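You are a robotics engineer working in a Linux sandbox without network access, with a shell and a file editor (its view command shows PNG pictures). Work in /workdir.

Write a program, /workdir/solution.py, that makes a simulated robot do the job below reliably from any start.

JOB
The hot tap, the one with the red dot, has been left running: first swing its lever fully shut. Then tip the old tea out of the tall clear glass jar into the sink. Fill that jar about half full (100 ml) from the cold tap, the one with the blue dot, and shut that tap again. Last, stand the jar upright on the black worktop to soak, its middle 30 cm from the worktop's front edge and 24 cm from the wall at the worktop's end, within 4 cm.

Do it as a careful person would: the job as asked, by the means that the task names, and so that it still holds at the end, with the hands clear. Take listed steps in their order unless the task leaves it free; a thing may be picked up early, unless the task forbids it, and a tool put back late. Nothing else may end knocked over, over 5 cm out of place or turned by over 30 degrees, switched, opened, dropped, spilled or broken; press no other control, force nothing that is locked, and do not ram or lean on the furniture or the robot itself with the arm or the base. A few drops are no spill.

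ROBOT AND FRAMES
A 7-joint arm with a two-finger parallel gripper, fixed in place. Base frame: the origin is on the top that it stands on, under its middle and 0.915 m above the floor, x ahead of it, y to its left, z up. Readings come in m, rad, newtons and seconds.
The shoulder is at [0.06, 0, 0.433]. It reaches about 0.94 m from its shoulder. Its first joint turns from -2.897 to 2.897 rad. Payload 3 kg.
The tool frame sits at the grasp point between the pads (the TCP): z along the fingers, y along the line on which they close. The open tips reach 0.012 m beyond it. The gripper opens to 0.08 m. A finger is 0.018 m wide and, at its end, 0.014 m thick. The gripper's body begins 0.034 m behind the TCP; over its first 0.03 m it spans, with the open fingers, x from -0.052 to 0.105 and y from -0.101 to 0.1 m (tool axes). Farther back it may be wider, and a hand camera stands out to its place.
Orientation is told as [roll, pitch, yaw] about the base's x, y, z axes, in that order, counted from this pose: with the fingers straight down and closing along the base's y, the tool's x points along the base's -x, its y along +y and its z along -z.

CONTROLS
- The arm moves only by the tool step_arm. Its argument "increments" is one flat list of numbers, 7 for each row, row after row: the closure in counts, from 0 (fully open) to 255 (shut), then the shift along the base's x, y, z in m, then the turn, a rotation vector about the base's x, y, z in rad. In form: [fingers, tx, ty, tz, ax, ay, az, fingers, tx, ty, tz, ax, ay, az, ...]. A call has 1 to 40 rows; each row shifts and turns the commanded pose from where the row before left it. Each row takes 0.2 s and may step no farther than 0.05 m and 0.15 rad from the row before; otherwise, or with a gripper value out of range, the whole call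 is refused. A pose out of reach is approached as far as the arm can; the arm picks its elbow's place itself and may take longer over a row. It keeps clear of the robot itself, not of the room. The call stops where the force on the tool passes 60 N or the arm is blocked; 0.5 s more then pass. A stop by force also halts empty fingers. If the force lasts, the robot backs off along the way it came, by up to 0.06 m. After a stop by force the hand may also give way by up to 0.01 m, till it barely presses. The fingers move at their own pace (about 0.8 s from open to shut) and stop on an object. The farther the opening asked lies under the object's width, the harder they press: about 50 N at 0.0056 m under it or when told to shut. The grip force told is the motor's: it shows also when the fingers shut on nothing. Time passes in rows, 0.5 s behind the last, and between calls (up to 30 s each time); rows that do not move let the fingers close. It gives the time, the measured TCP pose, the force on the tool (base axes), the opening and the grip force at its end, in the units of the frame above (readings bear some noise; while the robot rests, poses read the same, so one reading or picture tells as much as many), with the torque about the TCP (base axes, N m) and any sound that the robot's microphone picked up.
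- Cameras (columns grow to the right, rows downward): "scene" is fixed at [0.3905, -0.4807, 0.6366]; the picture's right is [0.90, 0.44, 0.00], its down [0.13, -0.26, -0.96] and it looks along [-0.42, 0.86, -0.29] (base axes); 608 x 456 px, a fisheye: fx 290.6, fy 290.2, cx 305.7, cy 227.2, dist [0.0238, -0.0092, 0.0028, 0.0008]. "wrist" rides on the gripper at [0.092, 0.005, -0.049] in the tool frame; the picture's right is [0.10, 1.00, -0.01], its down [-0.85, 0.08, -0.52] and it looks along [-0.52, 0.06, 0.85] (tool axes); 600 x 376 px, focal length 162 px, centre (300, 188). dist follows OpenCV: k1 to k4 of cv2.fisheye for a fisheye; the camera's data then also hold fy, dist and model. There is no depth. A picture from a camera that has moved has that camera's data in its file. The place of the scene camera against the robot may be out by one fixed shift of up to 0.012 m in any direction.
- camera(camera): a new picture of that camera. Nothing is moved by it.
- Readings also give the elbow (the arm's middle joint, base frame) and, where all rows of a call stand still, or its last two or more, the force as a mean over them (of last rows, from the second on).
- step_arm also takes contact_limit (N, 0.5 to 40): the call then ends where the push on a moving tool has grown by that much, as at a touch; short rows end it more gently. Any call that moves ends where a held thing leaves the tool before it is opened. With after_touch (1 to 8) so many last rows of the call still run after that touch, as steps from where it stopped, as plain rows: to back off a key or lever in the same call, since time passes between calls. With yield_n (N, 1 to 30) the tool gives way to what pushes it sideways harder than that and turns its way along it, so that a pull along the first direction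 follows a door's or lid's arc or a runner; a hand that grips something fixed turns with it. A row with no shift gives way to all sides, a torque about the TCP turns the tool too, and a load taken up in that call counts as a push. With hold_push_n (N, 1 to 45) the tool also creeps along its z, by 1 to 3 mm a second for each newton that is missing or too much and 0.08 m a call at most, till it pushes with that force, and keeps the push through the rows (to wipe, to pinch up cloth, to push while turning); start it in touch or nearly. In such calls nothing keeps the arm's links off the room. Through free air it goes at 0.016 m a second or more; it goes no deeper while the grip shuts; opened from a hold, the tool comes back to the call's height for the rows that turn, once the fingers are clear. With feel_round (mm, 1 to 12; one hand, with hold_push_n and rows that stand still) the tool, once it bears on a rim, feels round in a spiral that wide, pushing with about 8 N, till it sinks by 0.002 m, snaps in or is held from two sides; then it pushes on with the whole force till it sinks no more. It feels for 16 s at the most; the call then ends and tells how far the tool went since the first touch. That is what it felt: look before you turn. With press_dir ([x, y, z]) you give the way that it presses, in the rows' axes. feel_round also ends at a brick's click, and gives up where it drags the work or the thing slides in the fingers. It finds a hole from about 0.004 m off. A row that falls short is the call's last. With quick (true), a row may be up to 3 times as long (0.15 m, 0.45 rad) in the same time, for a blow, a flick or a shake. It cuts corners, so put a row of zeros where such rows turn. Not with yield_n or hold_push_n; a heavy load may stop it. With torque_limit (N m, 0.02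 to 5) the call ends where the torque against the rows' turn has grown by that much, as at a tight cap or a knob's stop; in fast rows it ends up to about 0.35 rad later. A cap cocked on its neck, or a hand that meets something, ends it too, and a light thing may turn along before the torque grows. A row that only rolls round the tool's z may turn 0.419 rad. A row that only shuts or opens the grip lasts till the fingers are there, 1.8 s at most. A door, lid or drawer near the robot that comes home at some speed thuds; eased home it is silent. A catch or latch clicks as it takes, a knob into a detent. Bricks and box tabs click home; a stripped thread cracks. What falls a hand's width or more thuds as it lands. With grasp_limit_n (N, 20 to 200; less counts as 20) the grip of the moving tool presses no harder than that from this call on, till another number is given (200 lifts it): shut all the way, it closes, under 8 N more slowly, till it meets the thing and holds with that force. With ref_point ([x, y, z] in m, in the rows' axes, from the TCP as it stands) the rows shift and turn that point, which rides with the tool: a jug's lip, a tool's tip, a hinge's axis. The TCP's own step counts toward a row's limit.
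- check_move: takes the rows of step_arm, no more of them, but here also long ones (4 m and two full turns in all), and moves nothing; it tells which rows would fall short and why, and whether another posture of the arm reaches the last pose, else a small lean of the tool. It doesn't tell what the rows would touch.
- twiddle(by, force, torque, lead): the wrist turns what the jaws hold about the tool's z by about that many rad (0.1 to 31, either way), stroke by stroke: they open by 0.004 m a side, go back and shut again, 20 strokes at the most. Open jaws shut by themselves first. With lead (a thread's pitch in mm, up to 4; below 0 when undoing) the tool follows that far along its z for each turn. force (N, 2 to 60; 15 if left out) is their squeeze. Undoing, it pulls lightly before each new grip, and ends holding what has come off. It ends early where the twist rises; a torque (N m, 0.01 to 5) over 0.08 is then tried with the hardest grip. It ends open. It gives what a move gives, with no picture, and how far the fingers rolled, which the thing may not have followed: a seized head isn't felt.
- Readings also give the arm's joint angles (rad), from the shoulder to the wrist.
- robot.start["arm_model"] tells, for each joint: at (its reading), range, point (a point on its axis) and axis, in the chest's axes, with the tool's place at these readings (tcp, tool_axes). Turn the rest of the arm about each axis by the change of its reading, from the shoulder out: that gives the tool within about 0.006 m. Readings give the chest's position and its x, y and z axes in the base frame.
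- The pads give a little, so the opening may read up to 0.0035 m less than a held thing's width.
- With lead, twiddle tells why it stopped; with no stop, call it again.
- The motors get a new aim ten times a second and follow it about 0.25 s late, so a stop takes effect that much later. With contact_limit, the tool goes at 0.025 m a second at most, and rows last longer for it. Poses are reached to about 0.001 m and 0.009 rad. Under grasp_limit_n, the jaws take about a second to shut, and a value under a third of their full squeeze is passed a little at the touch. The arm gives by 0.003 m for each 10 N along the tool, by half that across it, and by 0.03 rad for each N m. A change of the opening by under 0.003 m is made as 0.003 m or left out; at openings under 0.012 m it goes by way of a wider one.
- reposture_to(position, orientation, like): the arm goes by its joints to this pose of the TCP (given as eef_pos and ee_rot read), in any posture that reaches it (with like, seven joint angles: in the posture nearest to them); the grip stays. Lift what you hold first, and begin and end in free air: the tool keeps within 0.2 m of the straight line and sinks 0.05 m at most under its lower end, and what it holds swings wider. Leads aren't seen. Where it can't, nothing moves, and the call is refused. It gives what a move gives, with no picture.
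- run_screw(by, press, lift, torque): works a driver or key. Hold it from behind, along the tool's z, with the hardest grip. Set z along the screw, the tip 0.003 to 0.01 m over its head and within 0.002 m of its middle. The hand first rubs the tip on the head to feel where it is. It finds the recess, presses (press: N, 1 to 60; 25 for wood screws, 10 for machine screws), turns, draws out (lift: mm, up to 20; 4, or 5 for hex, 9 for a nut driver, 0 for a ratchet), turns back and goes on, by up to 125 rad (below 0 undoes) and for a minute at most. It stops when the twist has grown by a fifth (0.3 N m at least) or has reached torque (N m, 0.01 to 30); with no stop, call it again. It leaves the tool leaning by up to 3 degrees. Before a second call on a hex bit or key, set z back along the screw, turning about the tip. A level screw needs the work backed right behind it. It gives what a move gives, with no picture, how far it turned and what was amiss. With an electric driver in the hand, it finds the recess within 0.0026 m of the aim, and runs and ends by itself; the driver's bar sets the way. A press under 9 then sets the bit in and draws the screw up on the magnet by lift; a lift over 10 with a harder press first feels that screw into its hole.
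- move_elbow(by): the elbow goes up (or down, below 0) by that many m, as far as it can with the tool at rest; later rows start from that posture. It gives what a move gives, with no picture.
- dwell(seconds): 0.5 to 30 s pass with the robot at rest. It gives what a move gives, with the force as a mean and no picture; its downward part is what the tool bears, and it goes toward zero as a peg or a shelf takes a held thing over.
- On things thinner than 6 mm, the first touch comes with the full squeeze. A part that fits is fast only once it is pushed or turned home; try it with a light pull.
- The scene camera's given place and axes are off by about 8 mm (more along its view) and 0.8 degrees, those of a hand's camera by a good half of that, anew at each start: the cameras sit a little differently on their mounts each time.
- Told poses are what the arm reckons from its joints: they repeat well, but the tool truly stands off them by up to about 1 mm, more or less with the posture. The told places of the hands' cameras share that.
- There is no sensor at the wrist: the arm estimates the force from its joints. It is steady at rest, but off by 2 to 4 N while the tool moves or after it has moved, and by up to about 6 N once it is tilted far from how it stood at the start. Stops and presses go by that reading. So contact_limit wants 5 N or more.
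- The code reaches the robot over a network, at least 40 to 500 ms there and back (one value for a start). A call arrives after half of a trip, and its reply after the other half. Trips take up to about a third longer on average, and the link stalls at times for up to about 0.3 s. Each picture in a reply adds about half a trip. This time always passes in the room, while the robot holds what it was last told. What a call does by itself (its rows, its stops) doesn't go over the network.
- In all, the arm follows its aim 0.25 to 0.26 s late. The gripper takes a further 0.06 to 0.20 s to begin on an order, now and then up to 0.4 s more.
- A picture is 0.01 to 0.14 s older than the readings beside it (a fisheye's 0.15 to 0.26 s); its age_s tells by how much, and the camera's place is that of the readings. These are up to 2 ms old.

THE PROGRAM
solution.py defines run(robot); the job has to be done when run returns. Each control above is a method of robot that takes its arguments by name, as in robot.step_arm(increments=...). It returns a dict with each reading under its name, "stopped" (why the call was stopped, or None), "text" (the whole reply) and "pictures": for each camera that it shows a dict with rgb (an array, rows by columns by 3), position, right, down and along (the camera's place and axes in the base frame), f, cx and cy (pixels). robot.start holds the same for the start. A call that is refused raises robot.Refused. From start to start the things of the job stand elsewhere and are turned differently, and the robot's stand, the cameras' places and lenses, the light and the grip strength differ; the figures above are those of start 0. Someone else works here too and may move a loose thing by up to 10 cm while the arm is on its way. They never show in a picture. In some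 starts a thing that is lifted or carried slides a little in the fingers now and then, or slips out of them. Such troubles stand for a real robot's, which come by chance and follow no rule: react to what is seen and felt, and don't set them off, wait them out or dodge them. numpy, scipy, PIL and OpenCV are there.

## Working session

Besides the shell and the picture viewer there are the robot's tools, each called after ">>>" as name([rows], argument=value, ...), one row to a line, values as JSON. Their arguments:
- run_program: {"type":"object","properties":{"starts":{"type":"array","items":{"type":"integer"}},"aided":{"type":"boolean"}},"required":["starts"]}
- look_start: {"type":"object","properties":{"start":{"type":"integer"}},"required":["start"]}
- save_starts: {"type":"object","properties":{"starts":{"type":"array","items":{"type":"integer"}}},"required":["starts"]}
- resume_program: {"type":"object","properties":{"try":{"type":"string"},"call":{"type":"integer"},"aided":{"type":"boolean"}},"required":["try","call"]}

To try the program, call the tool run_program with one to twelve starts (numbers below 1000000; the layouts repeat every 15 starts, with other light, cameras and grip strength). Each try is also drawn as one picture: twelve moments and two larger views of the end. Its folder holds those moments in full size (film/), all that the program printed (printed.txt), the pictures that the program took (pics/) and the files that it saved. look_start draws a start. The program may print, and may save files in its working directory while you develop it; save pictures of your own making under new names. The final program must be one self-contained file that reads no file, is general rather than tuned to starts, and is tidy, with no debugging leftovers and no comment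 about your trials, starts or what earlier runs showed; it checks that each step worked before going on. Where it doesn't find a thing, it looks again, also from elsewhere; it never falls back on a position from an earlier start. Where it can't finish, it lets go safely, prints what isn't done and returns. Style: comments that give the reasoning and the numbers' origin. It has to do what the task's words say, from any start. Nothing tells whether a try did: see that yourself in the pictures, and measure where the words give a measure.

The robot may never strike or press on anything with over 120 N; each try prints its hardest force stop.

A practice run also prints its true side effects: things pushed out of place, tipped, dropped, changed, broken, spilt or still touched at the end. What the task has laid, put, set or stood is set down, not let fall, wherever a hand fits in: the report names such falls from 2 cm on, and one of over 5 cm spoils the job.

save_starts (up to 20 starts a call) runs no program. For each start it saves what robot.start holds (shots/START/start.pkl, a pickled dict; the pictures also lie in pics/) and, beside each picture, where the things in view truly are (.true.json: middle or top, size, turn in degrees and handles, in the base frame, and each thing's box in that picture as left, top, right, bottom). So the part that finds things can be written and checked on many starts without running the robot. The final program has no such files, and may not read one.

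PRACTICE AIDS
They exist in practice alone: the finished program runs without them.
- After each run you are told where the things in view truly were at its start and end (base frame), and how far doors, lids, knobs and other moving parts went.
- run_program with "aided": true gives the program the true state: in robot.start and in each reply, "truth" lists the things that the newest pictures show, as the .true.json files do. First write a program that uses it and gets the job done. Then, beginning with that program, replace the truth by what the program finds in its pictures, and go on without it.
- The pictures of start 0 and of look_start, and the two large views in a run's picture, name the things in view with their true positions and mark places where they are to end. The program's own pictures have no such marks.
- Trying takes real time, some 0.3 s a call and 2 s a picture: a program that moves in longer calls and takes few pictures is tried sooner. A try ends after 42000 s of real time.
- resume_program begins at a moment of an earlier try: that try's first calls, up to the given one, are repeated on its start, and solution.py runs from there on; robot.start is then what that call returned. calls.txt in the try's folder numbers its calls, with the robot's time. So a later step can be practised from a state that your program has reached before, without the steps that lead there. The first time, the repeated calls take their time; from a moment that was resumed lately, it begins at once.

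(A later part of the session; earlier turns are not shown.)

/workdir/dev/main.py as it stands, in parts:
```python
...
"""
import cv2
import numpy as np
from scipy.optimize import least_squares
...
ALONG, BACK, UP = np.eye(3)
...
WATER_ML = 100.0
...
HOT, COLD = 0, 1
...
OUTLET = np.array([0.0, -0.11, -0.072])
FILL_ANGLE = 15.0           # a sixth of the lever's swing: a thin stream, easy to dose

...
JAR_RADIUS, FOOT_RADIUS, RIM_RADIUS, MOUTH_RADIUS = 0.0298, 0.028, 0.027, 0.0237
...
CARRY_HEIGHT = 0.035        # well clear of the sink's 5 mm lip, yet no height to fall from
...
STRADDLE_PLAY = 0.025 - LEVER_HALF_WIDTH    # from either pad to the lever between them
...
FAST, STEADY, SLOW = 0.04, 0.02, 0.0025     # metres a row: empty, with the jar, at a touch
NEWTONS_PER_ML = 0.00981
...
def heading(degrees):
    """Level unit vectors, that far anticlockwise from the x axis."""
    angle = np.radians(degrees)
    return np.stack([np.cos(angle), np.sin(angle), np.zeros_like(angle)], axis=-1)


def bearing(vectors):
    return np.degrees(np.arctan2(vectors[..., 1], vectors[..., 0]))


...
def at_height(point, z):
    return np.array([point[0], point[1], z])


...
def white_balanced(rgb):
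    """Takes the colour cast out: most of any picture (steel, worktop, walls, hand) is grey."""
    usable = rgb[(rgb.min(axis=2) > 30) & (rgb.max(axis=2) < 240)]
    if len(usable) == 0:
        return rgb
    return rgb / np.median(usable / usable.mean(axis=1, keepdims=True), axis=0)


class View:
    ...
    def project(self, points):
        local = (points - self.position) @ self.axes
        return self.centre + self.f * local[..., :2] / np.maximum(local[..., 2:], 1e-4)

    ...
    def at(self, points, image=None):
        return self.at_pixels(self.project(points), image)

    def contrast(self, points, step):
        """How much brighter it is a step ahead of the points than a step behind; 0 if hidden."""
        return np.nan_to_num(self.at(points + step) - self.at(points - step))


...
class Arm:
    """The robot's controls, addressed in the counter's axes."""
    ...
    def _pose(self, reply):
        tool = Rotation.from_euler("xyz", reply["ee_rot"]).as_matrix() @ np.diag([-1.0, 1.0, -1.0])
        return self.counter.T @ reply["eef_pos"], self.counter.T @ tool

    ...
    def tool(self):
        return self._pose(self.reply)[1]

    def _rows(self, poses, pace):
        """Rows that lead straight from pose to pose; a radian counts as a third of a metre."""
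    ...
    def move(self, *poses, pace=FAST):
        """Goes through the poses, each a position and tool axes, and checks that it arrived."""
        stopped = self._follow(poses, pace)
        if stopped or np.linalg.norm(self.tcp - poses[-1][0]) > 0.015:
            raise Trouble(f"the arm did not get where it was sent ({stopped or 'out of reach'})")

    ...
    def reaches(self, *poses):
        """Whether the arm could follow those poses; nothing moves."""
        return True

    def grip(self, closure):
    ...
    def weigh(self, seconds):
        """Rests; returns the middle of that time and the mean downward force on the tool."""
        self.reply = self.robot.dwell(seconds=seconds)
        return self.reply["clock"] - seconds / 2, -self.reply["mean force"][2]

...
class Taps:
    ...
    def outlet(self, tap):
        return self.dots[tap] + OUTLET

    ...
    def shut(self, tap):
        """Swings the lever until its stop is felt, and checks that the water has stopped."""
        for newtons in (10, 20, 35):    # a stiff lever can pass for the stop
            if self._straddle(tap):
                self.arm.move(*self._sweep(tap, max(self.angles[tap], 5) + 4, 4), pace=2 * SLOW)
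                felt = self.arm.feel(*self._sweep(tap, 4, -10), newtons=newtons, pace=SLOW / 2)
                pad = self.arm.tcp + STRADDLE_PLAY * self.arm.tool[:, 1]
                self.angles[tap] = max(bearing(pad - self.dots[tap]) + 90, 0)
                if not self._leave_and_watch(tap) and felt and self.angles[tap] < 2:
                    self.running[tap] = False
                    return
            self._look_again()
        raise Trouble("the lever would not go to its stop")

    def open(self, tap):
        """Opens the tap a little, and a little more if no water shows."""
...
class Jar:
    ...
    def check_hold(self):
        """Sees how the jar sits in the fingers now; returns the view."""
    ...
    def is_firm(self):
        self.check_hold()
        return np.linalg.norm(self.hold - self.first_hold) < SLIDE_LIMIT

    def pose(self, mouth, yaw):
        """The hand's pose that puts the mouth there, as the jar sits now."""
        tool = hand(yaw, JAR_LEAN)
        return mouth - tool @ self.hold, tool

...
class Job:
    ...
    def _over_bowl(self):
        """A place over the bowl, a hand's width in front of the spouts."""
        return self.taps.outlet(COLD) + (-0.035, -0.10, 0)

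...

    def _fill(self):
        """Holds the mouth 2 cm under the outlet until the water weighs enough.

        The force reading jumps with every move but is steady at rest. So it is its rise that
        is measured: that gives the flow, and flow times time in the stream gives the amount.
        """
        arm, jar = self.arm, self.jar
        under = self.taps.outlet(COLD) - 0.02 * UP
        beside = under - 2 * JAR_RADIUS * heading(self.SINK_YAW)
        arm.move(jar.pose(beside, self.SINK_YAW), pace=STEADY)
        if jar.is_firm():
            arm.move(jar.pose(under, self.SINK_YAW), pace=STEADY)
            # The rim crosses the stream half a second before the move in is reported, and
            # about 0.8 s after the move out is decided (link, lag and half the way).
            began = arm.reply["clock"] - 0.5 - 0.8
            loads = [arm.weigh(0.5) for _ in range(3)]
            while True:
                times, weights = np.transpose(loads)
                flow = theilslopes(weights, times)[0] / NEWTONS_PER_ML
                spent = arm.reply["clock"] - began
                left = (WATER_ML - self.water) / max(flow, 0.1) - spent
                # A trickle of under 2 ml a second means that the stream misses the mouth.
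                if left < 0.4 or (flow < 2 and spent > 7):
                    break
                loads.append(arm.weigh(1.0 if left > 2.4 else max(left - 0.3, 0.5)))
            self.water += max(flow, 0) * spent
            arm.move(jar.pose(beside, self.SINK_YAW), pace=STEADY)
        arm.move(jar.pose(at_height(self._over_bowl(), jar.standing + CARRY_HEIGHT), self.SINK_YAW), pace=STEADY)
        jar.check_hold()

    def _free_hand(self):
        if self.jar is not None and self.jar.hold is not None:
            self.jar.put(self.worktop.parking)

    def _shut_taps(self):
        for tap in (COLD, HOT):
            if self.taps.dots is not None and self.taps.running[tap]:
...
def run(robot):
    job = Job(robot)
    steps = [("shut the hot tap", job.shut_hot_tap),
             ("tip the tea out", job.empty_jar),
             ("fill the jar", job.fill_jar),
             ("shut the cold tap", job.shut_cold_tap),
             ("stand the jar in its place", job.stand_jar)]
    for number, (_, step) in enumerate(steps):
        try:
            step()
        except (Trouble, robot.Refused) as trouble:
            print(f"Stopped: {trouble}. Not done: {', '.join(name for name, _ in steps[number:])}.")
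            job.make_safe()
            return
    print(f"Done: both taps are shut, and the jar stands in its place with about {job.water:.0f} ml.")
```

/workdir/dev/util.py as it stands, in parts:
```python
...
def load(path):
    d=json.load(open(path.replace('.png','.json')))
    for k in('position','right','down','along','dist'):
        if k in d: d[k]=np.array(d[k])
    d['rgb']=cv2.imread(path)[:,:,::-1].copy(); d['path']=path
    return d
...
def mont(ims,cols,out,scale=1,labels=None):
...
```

```bash
cd /workdir
ls runs/009_start3; grep -v "  step" runs/009_start3/dev.txt | cut -c1-700; grep "STOP\|EXTRA" runs/009_start3/dev.txt | sed 's/ q \[.*\] / /'
```

```text
calls.txt
dev.pkl
dev.txt
film
film.png
pics
printed.txt
solution.py
6.6 find_dots -> [[0.3489 0.2202 0.1436]
 [0.5296 0.2153 0.145 ]]
6.6 > inspect [[0.3489 0.2202 0.1436]
 [0.5296 0.2153 0.145 ]]
18.6 adjust_dots -> (array([[0.3566, 0.2153, 0.1465],
       [0.5369, 0.2107, 0.1454]]), array([ 0.0066,  0.0034, -0.0023, -0.0043, -0.0001,  0.0059]), np.float64(0.16252430523137207))
18.6 lever_angle -> 40.0
18.6 lever_angle -> 0.0
18.6 > shut 0
39.8 water_runs -> False
49.9 find_dark_edge -> [ 0.     -0.2433 -0.02  ]
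49.9 find_dark_edge -> [1.0709 0.     0.052 ]
49.9 > search
49.9 mouth jar_match [ 0.8124 -0.1386  0.1022] q 0.81 hand [-89.8 -31.8 214.4] pic 11 cpu 0.3
49.9 find_clutter -> (211, 3)
49.9 > take
49.9 reaches -> True
49.9 _choose_yaw -> 20.315587730348064
52.8 mouth jar_match [ 0.8117 -0.1394  0.1048] q 0.91 hand [-88.5  -0.3  85.9] pic 12 cpu 0.0
56.8 mouth jar_match [ 0.8119 -0.1398  0.1033] q 0.94 hand [-25.3   1.   70.4] pic 13 cpu 0.0
60.7 mouth jar_match [ 0.8123 -0.1397  0.1024] q 0.89 hand [34.9  0.6 54.9] pic 14 cpu 0.0
64.1 mouth rim_match [ 0.8146 -0.1385  0.1011] q 0.94 hand [40.6 -0.3  3.6] pic 15 cpu 0.0
65.8 _close_in -> True
68.0 grip -> 0.0594
69.5 mouth rim_match [ 0.8146 -0.1387  0.1355] q 0.74 hand [38.2  0.4 -6. ] pic 16 cpu 0.2
69.5 is_firm -> True
69.5 _lift -> True
69.5 reaches -> True
69.5 _choose_yaw -> 22.42789780767989
75.7 mouth rim_match [0.5023 0.0014 0.1353] q 0.50 hand [37.4  1.2 -5.4] pic 17 cpu 0.2
75.7 is_firm -> True
88.3 weigh -> (86.8, 3.53)
94.1 mouth rim_match [0.5043 0.0056 0.1324] q 0.46 hand [35.2  0.6 -0.2] pic 18 cpu 0.2
94.1 holds_tea -> False
94.1 > put [ 0.7769 -0.1033 -0.02  ]
94.1 reaches -> True
94.1 _choose_yaw -> 22.42789780767989
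98.7 mouth rim_match [ 0.7724 -0.1057  0.1409] q 0.76 hand [39.3  1.  -7.2] pic 19 cpu 0.2
98.7 > lower
106.0 grip -> 0.0801
106.0 mouth rim_match [ 0.7714 -0.1056  0.1021] q 0.87 hand [39.1  0.5 -8.1] pic 20 cpu 0.0
110.8 > search
110.8 mouth jar_match [ 0.774  -0.1025  0.0962] q 0.90 hand [-100.2   -1.6   83.2] pic 21 cpu 0.3
110.8 > open 1
127.8 water_runs -> True
127.8 > take
127.8 reaches -> True
127.8 _choose_yaw -> 22.4549472175657
131.4 mouth jar_match [ 0.7747 -0.1025  0.096 ] q 0.90 hand [-90.9   1.5  88.2] pic 23 cpu 0.0
135.7 mouth jar_match [ 0.7736 -0.1036  0.0993] q 0.90 hand [-20.2  -0.9  68. ] pic 24 cpu 0.0
139.3 mouth jar_match [ 0.7732 -0.1036  0.1005] q 0.86 hand [36.9  0.6 55.2] pic 25 cpu 0.0
142.7 mouth rim_match [ 0.7729 -0.1045  0.1008] q 0.93 hand [40.2  1.2 -0.4] pic 26 cpu 0.0
144.3 _close_in -> True
146.3 grip -> 0.0592
147.9 mouth rim_match [ 0.7713 -0.1066  0.1368] q 0.74 hand [40.   1.4 -9.2] pic 27 cpu 0.2
147.9 is_firm -> True
147.9 _lift -> True
147.9 reaches -> True
147.9 _choose_yaw -> 22.42789780767989
153.6 mouth rim_match [0.5011 0.0011 0.1357] q 0.54 hand [39.6  0.1 -8.4] pic 28 cpu 0.2
153.6 is_firm -> True
156.1 mouth rim_match [0.5096 0.0477 0.0535] q 0.66 hand [40.4  0.6 -9.4] pic 29 cpu 0.2
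156.1 is_firm -> True
159.3 weigh -> (159.05, 4.4)
160.6 weigh -> (160.35, 4.52)
161.9 weigh -> (161.65, 4.62)
163.6 weigh -> (163.1, 4.75)
165.3 weigh -> (164.8, 4.89)
167.1 weigh -> (166.6, 5.1)
168.8 weigh -> (np.float64(168.42421428571433), 5.25)
171.8 mouth rim_match [0.5034 0.002  0.1352] q 0.56 hand [39.7  0.8 -7.8] pic 30 cpu 0.2
171.8 > put [ 0.7769 -0.1033 -0.02  ]
171.8 reaches -> True
171.8 _choose_yaw -> 22.42789780767989
176.6 mouth rim_match [ 0.7761 -0.1043  0.1355] q 0.70 hand [39.3  0.9 -9.2] pic 31 cpu 0.2
176.6 > lower
183.3 grip -> 0.0801
183.3 mouth rim_match [ 0.7774 -0.104   0.1013] q 0.81 hand [39.5  1.1 -8.5] pic 32 cpu 0.0
188.2 > search
188.2 mouth jar_match [ 0.7782 -0.1023  0.0981] q 0.90 hand [-100.1   -1.6   79.6] pic 33 cpu 0.3
188.2 > shut 1
207.2 water_runs -> False
207.2 > take
207.2 reaches -> True
207.2 _choose_yaw -> 22.512573186391606
210.6 mouth jar_match [ 0.7787 -0.1023  0.0972] q 0.90 hand [-92.1   0.3  88.4] pic 35 cpu 0.0
214.8 mouth jar_match [ 0.7781 -0.1029  0.0996] q 0.90 hand [-20.7   1.4  67.9] pic 36 cpu 0.0
218.4 mouth jar_match [ 0.7781 -0.1029  0.1003] q 0.88 hand [36.8 -1.  55.3] pic 37 cpu 0.0
221.8 mouth rim_match [ 0.7763 -0.1038  0.1012] q 0.88 hand [40.9  0.4 -1. ] pic 38 cpu 0.0
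223.4 _close_in -> True
225.6 grip -> 0.0594
227.1 mouth rim_match [ 0.7772 -0.1046  0.1357] q 0.73 hand [38.9  0.9 -6.4] pic 39 cpu 0.2
227.1 is_firm -> True
227.1 _lift -> True
227.1 > put [ 0.8309  0.0567 -0.02  ]
227.1 reaches -> True
227.1 _choose_yaw -> 33.90529494660856
230.5 mouth rim_match [0.8312 0.0569 0.137 ] q 0.71 hand [40.1  1.1 -7.1] pic 40 cpu 0.2
230.5 > lower
237.4 grip -> 0.0801
237.4 mouth rim_match [0.8319 0.056  0.1015] q 0.81 hand [39.3  1.5 -6.8] pic 41 cpu 0.0
242.2 > search
242.2 mouth jar_match [0.8324 0.0585 0.0979] q 0.91 hand [-100.2   -2.1   81. ] pic 42 cpu 0.3
242.2 {'stopped': None, 'text': 'every row is in reach', 'every row is in reach': '', 'pictures': {}}
242.2 {'stopped': None, 'text': 'would fall short: row 2 (row 2: the arm is stretched; short by 0.359 m and 0.0 rad; no clear posture reaches the last pose from here)', 'would fall short': 'row 2 (row 2: the arm is stretched; short by 0.359 m and 0.0 rad; no clear posture reaches the last pose from here)', 'pictures': {}}
34.1   step 17 {'contact_limit': 10} [0.3393 0.1578 0.1375] F [4.3, 3.3, -4.5] gap 0.0504 1.5 STOP stopped in row 11: the force on the tool changed by as much  EXTRA {'stopped in row 11': "the force on the tool changed by as much as was asked; the commanded pose now lies on the row's line, as far along as the tool got"}
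103.9   step 20 {'contact_limit': 6} [ 0.7726 -0.1052  0.062 ] F [0.3, -1.5, -2.8] gap 0.0592 49.2 STOP stopped in row 19: the force on the tool changed by as much  EXTRA {'stopped in row 19': "the force on the tool changed by as much as was asked; the commanded pose now lies on the row's line, as far along as the tool got"}
181.3   step 18 {'contact_limit': 6} [ 0.7784 -0.1022  0.0609] F [-0.1, -2.1, -2.4] gap 0.0594 49.4 STOP stopped in row 16: the force on the tool changed by as much  EXTRA {'stopped in row 16': "the force on the tool changed by as much as was asked; the commanded pose now lies on the row's line, as far along as the tool got"}
201.7   step 16 {'contact_limit': 10} [0.5195 0.1538 0.1357] F [2.1, 7.7, -4.8] gap 0.0506 2.6 STOP stopped in row 10: the force on the tool changed by as much  EXTRA {'stopped in row 10': "the force on the tool changed by as much as was asked; the commanded pose now lies on the row's line, as far along as the tool got"}
235.3   step 19 {'contact_limit': 6} [0.8308 0.0571 0.0617] F [0.2, -1.9, -3.3] gap 0.0594 50.4 STOP stopped in row 17: the force on the tool changed by as much  EXTRA {'stopped in row 17': "the force on the tool changed by as much as was asked; the commanded pose now lies on the row's line, as far along as the tool got"}
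```

View /workdir/runs/009_start3/film.png

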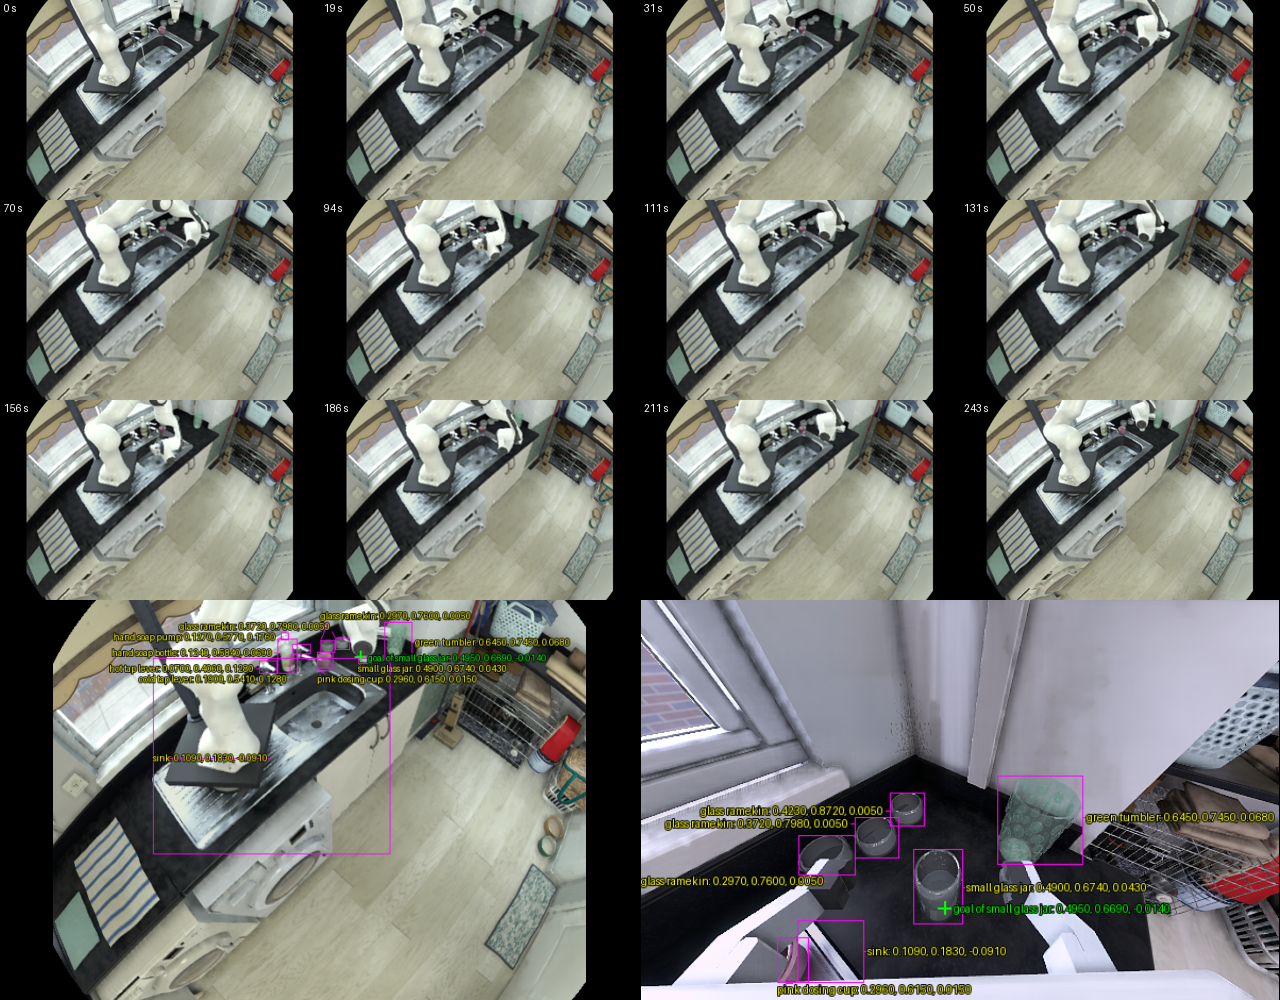

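```bash
cd /workdir/dev; cat > dv.py <<'E'
import main as M, pickle, glob, util, numpy as np, cv2
class Run:
    def __init__(s,name):
        s.dir=glob.glob(f'/workdir/runs/{name}')[0]; s.d=pickle.load(open(s.dir+'/dev.pkl','rb'))
        s.P=sorted(glob.glob(s.dir+'/pics/*_wrist.png'))[1:]
        s.arm=M.Arm(type('R',(),{'start':None})); s.arm.counter=s.d['counter']; s.arm.seat=s.d['seat']
        s.log=open(s.dir+'/dev.txt').read().split('\n')
        s.mouth={}
        for l in s.log:
            if ' mouth ' in l: s.mouth[int(l.split('pic ')[1].split()[0])]=np.array(l.split('[')[1].split(']')[0].split(),float)
    def view(s,n):
        p=util.load(s.P[n-1]); v=s.arm.view((p,s.d['shots'][n-1])); v.raw=M.white_balanced(p['rgb'].astype(np.float32)); v.tcp,v.tool=s.arm._pose(s.d['shots'][n-1]); return v
    def tagged(s,*t): return [i+1 for i,x in enumerate(s.d['shots']) if all(k in x['tag'] for k in t)]
def crop(v,P,n=170,k=2.6,marks=()):
    c=v.project(P); im=cv2.getRectSubPix(v.raw.clip(0,255).astype(np.uint8),(n,n),tuple(c)); im=cv2.resize(im,None,fx=k,fy=k,interpolation=cv2.INTER_CUBIC)
    im=(255*(im/max(np.percentile(im,97),60)).clip(0,1)).astype(np.uint8)
    for pts,col in marks:
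        for p in (v.project(pts)-c+n/2)*k-.5: cv2.circle(im,(int(round(p[0])),int(round(p[1]))),1,col,-1)
    return im
E
cat > t7.py <<'E'
from dv import *
r=Run('009_start3'); ims=[]
for n in (26,25,24,30,38,37):
    v=r.view(n); m=r.mouth[n]
    ims.append(crop(v,m-[0,0,.05],130,4,[(m+[0,0,z-.115]+.0275*M.heading(np.arange(0,360,20.)),c) for z,c in((.006,(255,0,0)),(.05,(0,255,0)))]))
util.mont(ims,3,'a.png')
E
python t7.py
```

```text
(no output)
```

View /workdir/dev/a.png

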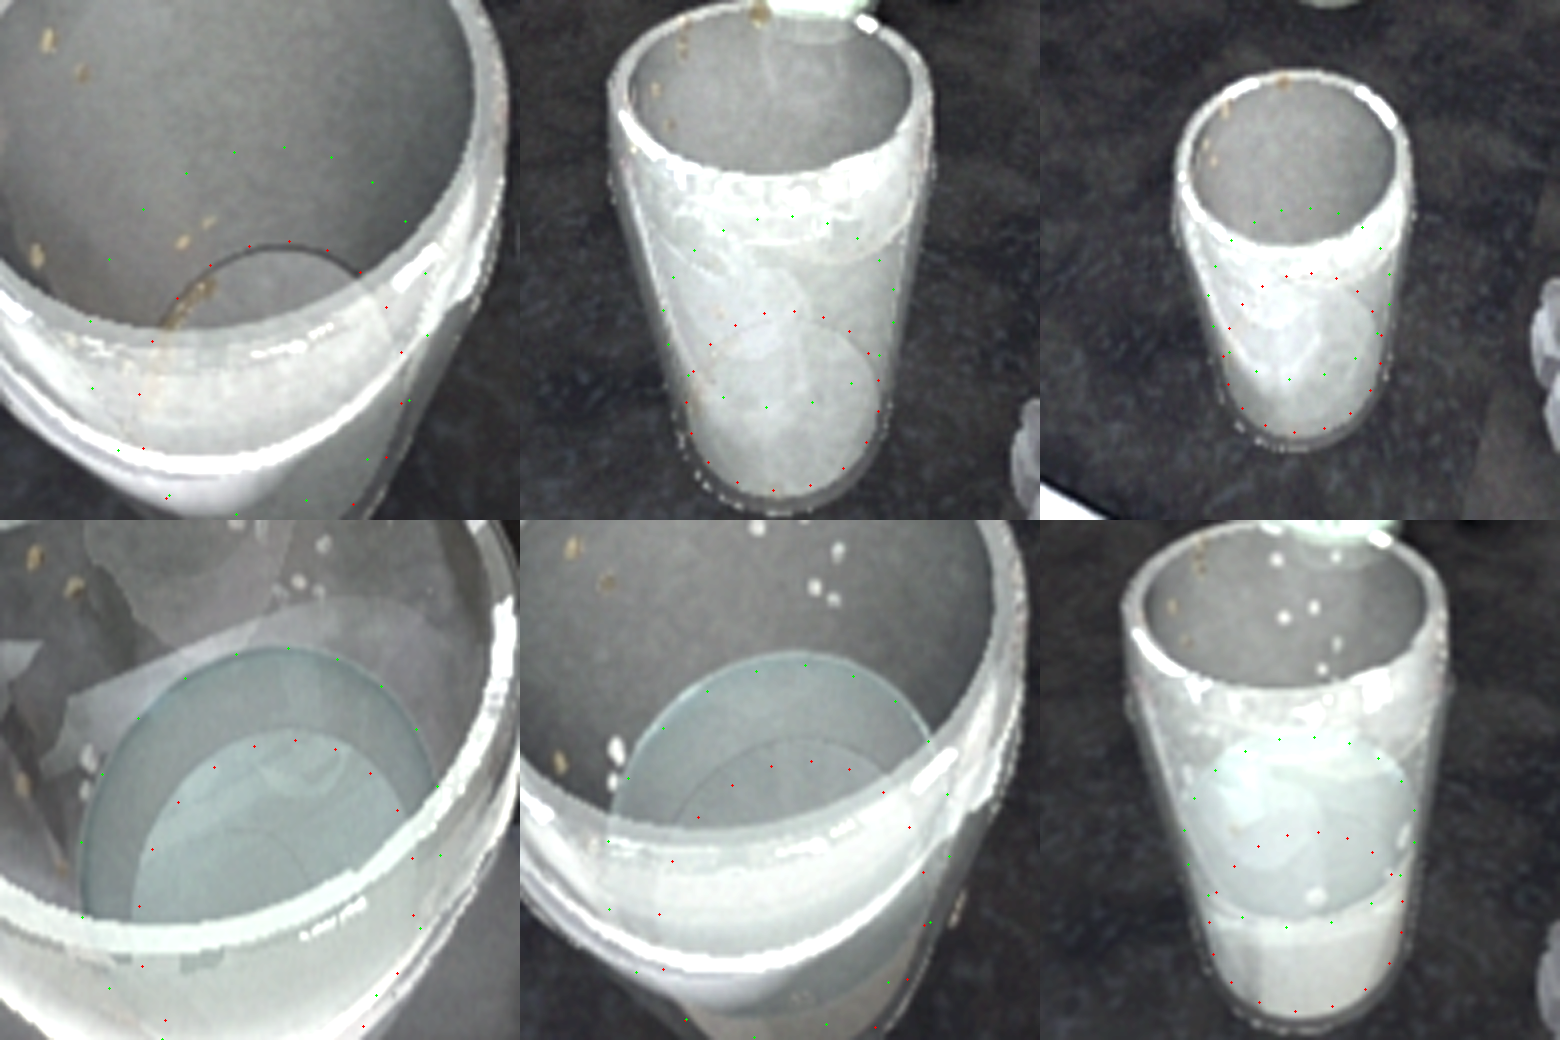

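```bash
cd /workdir/dev; python - <<'E'
s=open('main.py').read()
s=s.replace('''        """Whether the arm could follow those poses; nothing moves."""
        return True
''','''        """Whether the arm could follow those poses; nothing moves."""
        return "would fall short" not in self.robot.check_move(increments=np.ravel(self._rows(poses, 0.1)).tolist())
''')
a=s.index('    def _fill(self):'); b=s.index('    def _free_hand(self):')
s=s[:a]+'''    def _fill(self):
        """Slides the mouth into the stream, 2 cm under the outlet, and out again in good time."""
        arm, jar = self.arm, self.jar
        under = self.taps.outlet(COLD) - 0.02 * UP
        beside = under - 2 * JAR_RADIUS * heading(self.SINK_YAW)
        arm.move(jar.pose(beside, self.SINK_YAW), pace=STEADY)
        if jar.is_firm():
            arm.move(jar.pose(under, self.SINK_YAW), pace=STEADY)
            self.water += self._catch(WATER_ML - self.water)
            arm.move(jar.pose(beside, self.SINK_YAW), pace=STEADY)
        arm.move(jar.pose(at_height(self._over_bowl(), jar.standing + CARRY_HEIGHT), self.SINK_YAW), pace=STEADY)
        jar.check_hold()

    def _catch(self, wanted):
        """Stays in the stream for the wanted millilitres; returns how many it will have been.

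        The force reading jumps with every move but is steady at rest. So it is its rise that
        is measured: that gives the flow, and flow times time in the stream gives the amount.
        """
        arrived = self.arm.reply["clock"]
        loads = [self.arm.weigh(1.0)]
        while True:
            loads.append(self.arm.weigh(1.0))
            times, weights = np.transpose(loads)
            flow = max(theilslopes(weights, times)[0] / NEWTONS_PER_ML, 0.01)
            cycle = (times[-1] - arrived) / len(times)      # the second weighed, and the link's delay
            # The rim crosses the stream 0.6 s before the move in ends and 0.6 s after the move
            # out begins, and that order is under way for one delay.
            spent = times[-1] - arrived + 1.2 + (cycle - 1.0)
            if flow < 2 and len(loads) >= 4:    # next to nothing: the stream misses the mouth
                return flow * spent
            if wanted / flow - spent < cycle:
                time.sleep(max(wanted / flow - spent, 0))
                return max(wanted, flow * spent)

'''+s[b:]
s=s.replace('''"""Rests; returns the middle of that time and the mean downward force on the tool."""''','''"""Rests that long; returns the time and the mean downward force on the tool."""''').replace('self.reply["clock"] - seconds / 2,','self.reply["clock"],')
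s=s.replace('import cv2\n','import time\n\nimport cv2\n',1)
s=s.replace("FILL_ANGLE = 15.0           # a sixth","FILL_ANGLE = 13.0           # a seventh")
s=s.replace('''                pad = self.arm.tcp + STRADDLE_PLAY * self.arm.tool[:, 1]
                self.angles[tap] = max(bearing(pad -''','''                lever = self.arm.tcp + STRADDLE_PLAY * self.arm.tool[:, 1]
                self.angles[tap] = max(bearing(lever -''')
open('main.py','w').write(s)
E
cat main.py hook.py > ../solution.py; cut -c1-200 ../runs/009_start3/printed.txt
cat > ev.py <<'E'
from dv import *
import sys,re,os
def level(r):
    n=[k for k in r.tagged('_close_in')][-1]; Z=np.arange(.012,.09,.0005); out=[]
    m=r.mouth[n]
    for k,arc in ((n,np.linspace(-55,55,30)),(n-1,np.r_[np.linspace(-50,50,15),np.linspace(130,230,15)])):
        v=r.view(k); m=r.mouth[k]; o=M.heading(M.bearing(m-v.position)+arc)
        P=(m-[0,0,.115]+Z[:,None]*M.UP)[:,None]+.027*o
        s=v.contrast(P,.0015*o).mean(1)*0+np.nan_to_num(v.at(P+.002*o,v.redness)-v.at(P-.002*o,v.redness)).mean(1)
        out.append(Z[s.argmax()])
    return n,out
ims=[];lab=[]
for d in sorted(sum([glob.glob(f'/workdir/runs/{a}_*') for a in sys.argv[1:]],[])):
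    name=os.path.basename(d); r=Run(name); L=r.log; T='\n'.join(L)
    try: n,z=level(r); ims.append(crop(r.view(n),r.mouth[n]-[0,0,.02],150,1.5,[(r.mouth[n]+[0,0,z[0]-.115]+.027*M.heading(np.arange(0,360,15.)),(255,0,0))])); lab.append(name)
    except Exception as e: z=[0,0]
    W=np.array([re.findall(r'[-\d.]+',l.split('->')[1]) for l in L if 'weigh ->' in l][1:],float)
    fl=np.polyfit(*W.T,1)[0]/.00981 if len(W)>2 else 0
    q=lambda k:min([float(l.split(' q ')[1].split()[0]) for l in L if 'mouth '+k in l] or [9])
    F=max(np.linalg.norm(eval(l.split(' F ')[1].split(' gap')[0])) for l in L if ' F ' in l)
    miss=re.findall(r'np.float64\(([\d.]{4})',T)[:1]
    print(name,'ml %.0f level %.1f/%.1f mm flow %.1f'%(r.d['water'],1000*z[0],1000*z[1],fl),'miss',*miss,'lev',*re.findall(r'lever_angle -> (\S+)\.',T),'qj %.2f qr %.2f F %.0f'%(q('jar'),q('rim'),F),'moved',T.count('_close_in -> False'),'slid',T.count('is_firm -> False'),'tea',T.count('holds_tea -> True'),'t',L[-2].split()[0],set(re.findall(r"EXTRA \{'(?!stopped in row)([^']*)'",T))or '','thud'*T.count('thud'),open(d+'/printed.txt').read().replace('Done: both taps are shut, and the jar stands in its place with','OK').strip()[:200])
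if ims: util.mont(ims,6,'a.png',1,lab)
E
python ev.py 009
```

```text
Done: both taps are shut, and the jar stands in its place with about 111 ml.Traceback (most recent call last):
  File "/workdir/dev/ev.py", line 17, in <module>
    W=np.array([re.findall(r'[-\d.]+',l.split('->')[1]) for l in L if 'weigh ->' in l][1:],float)
ValueError: setting an array element with a sequence. The requested array has an inhomogeneous shape after 1 dimensions. The detected shape was (7,) + inhomogeneous part.
```

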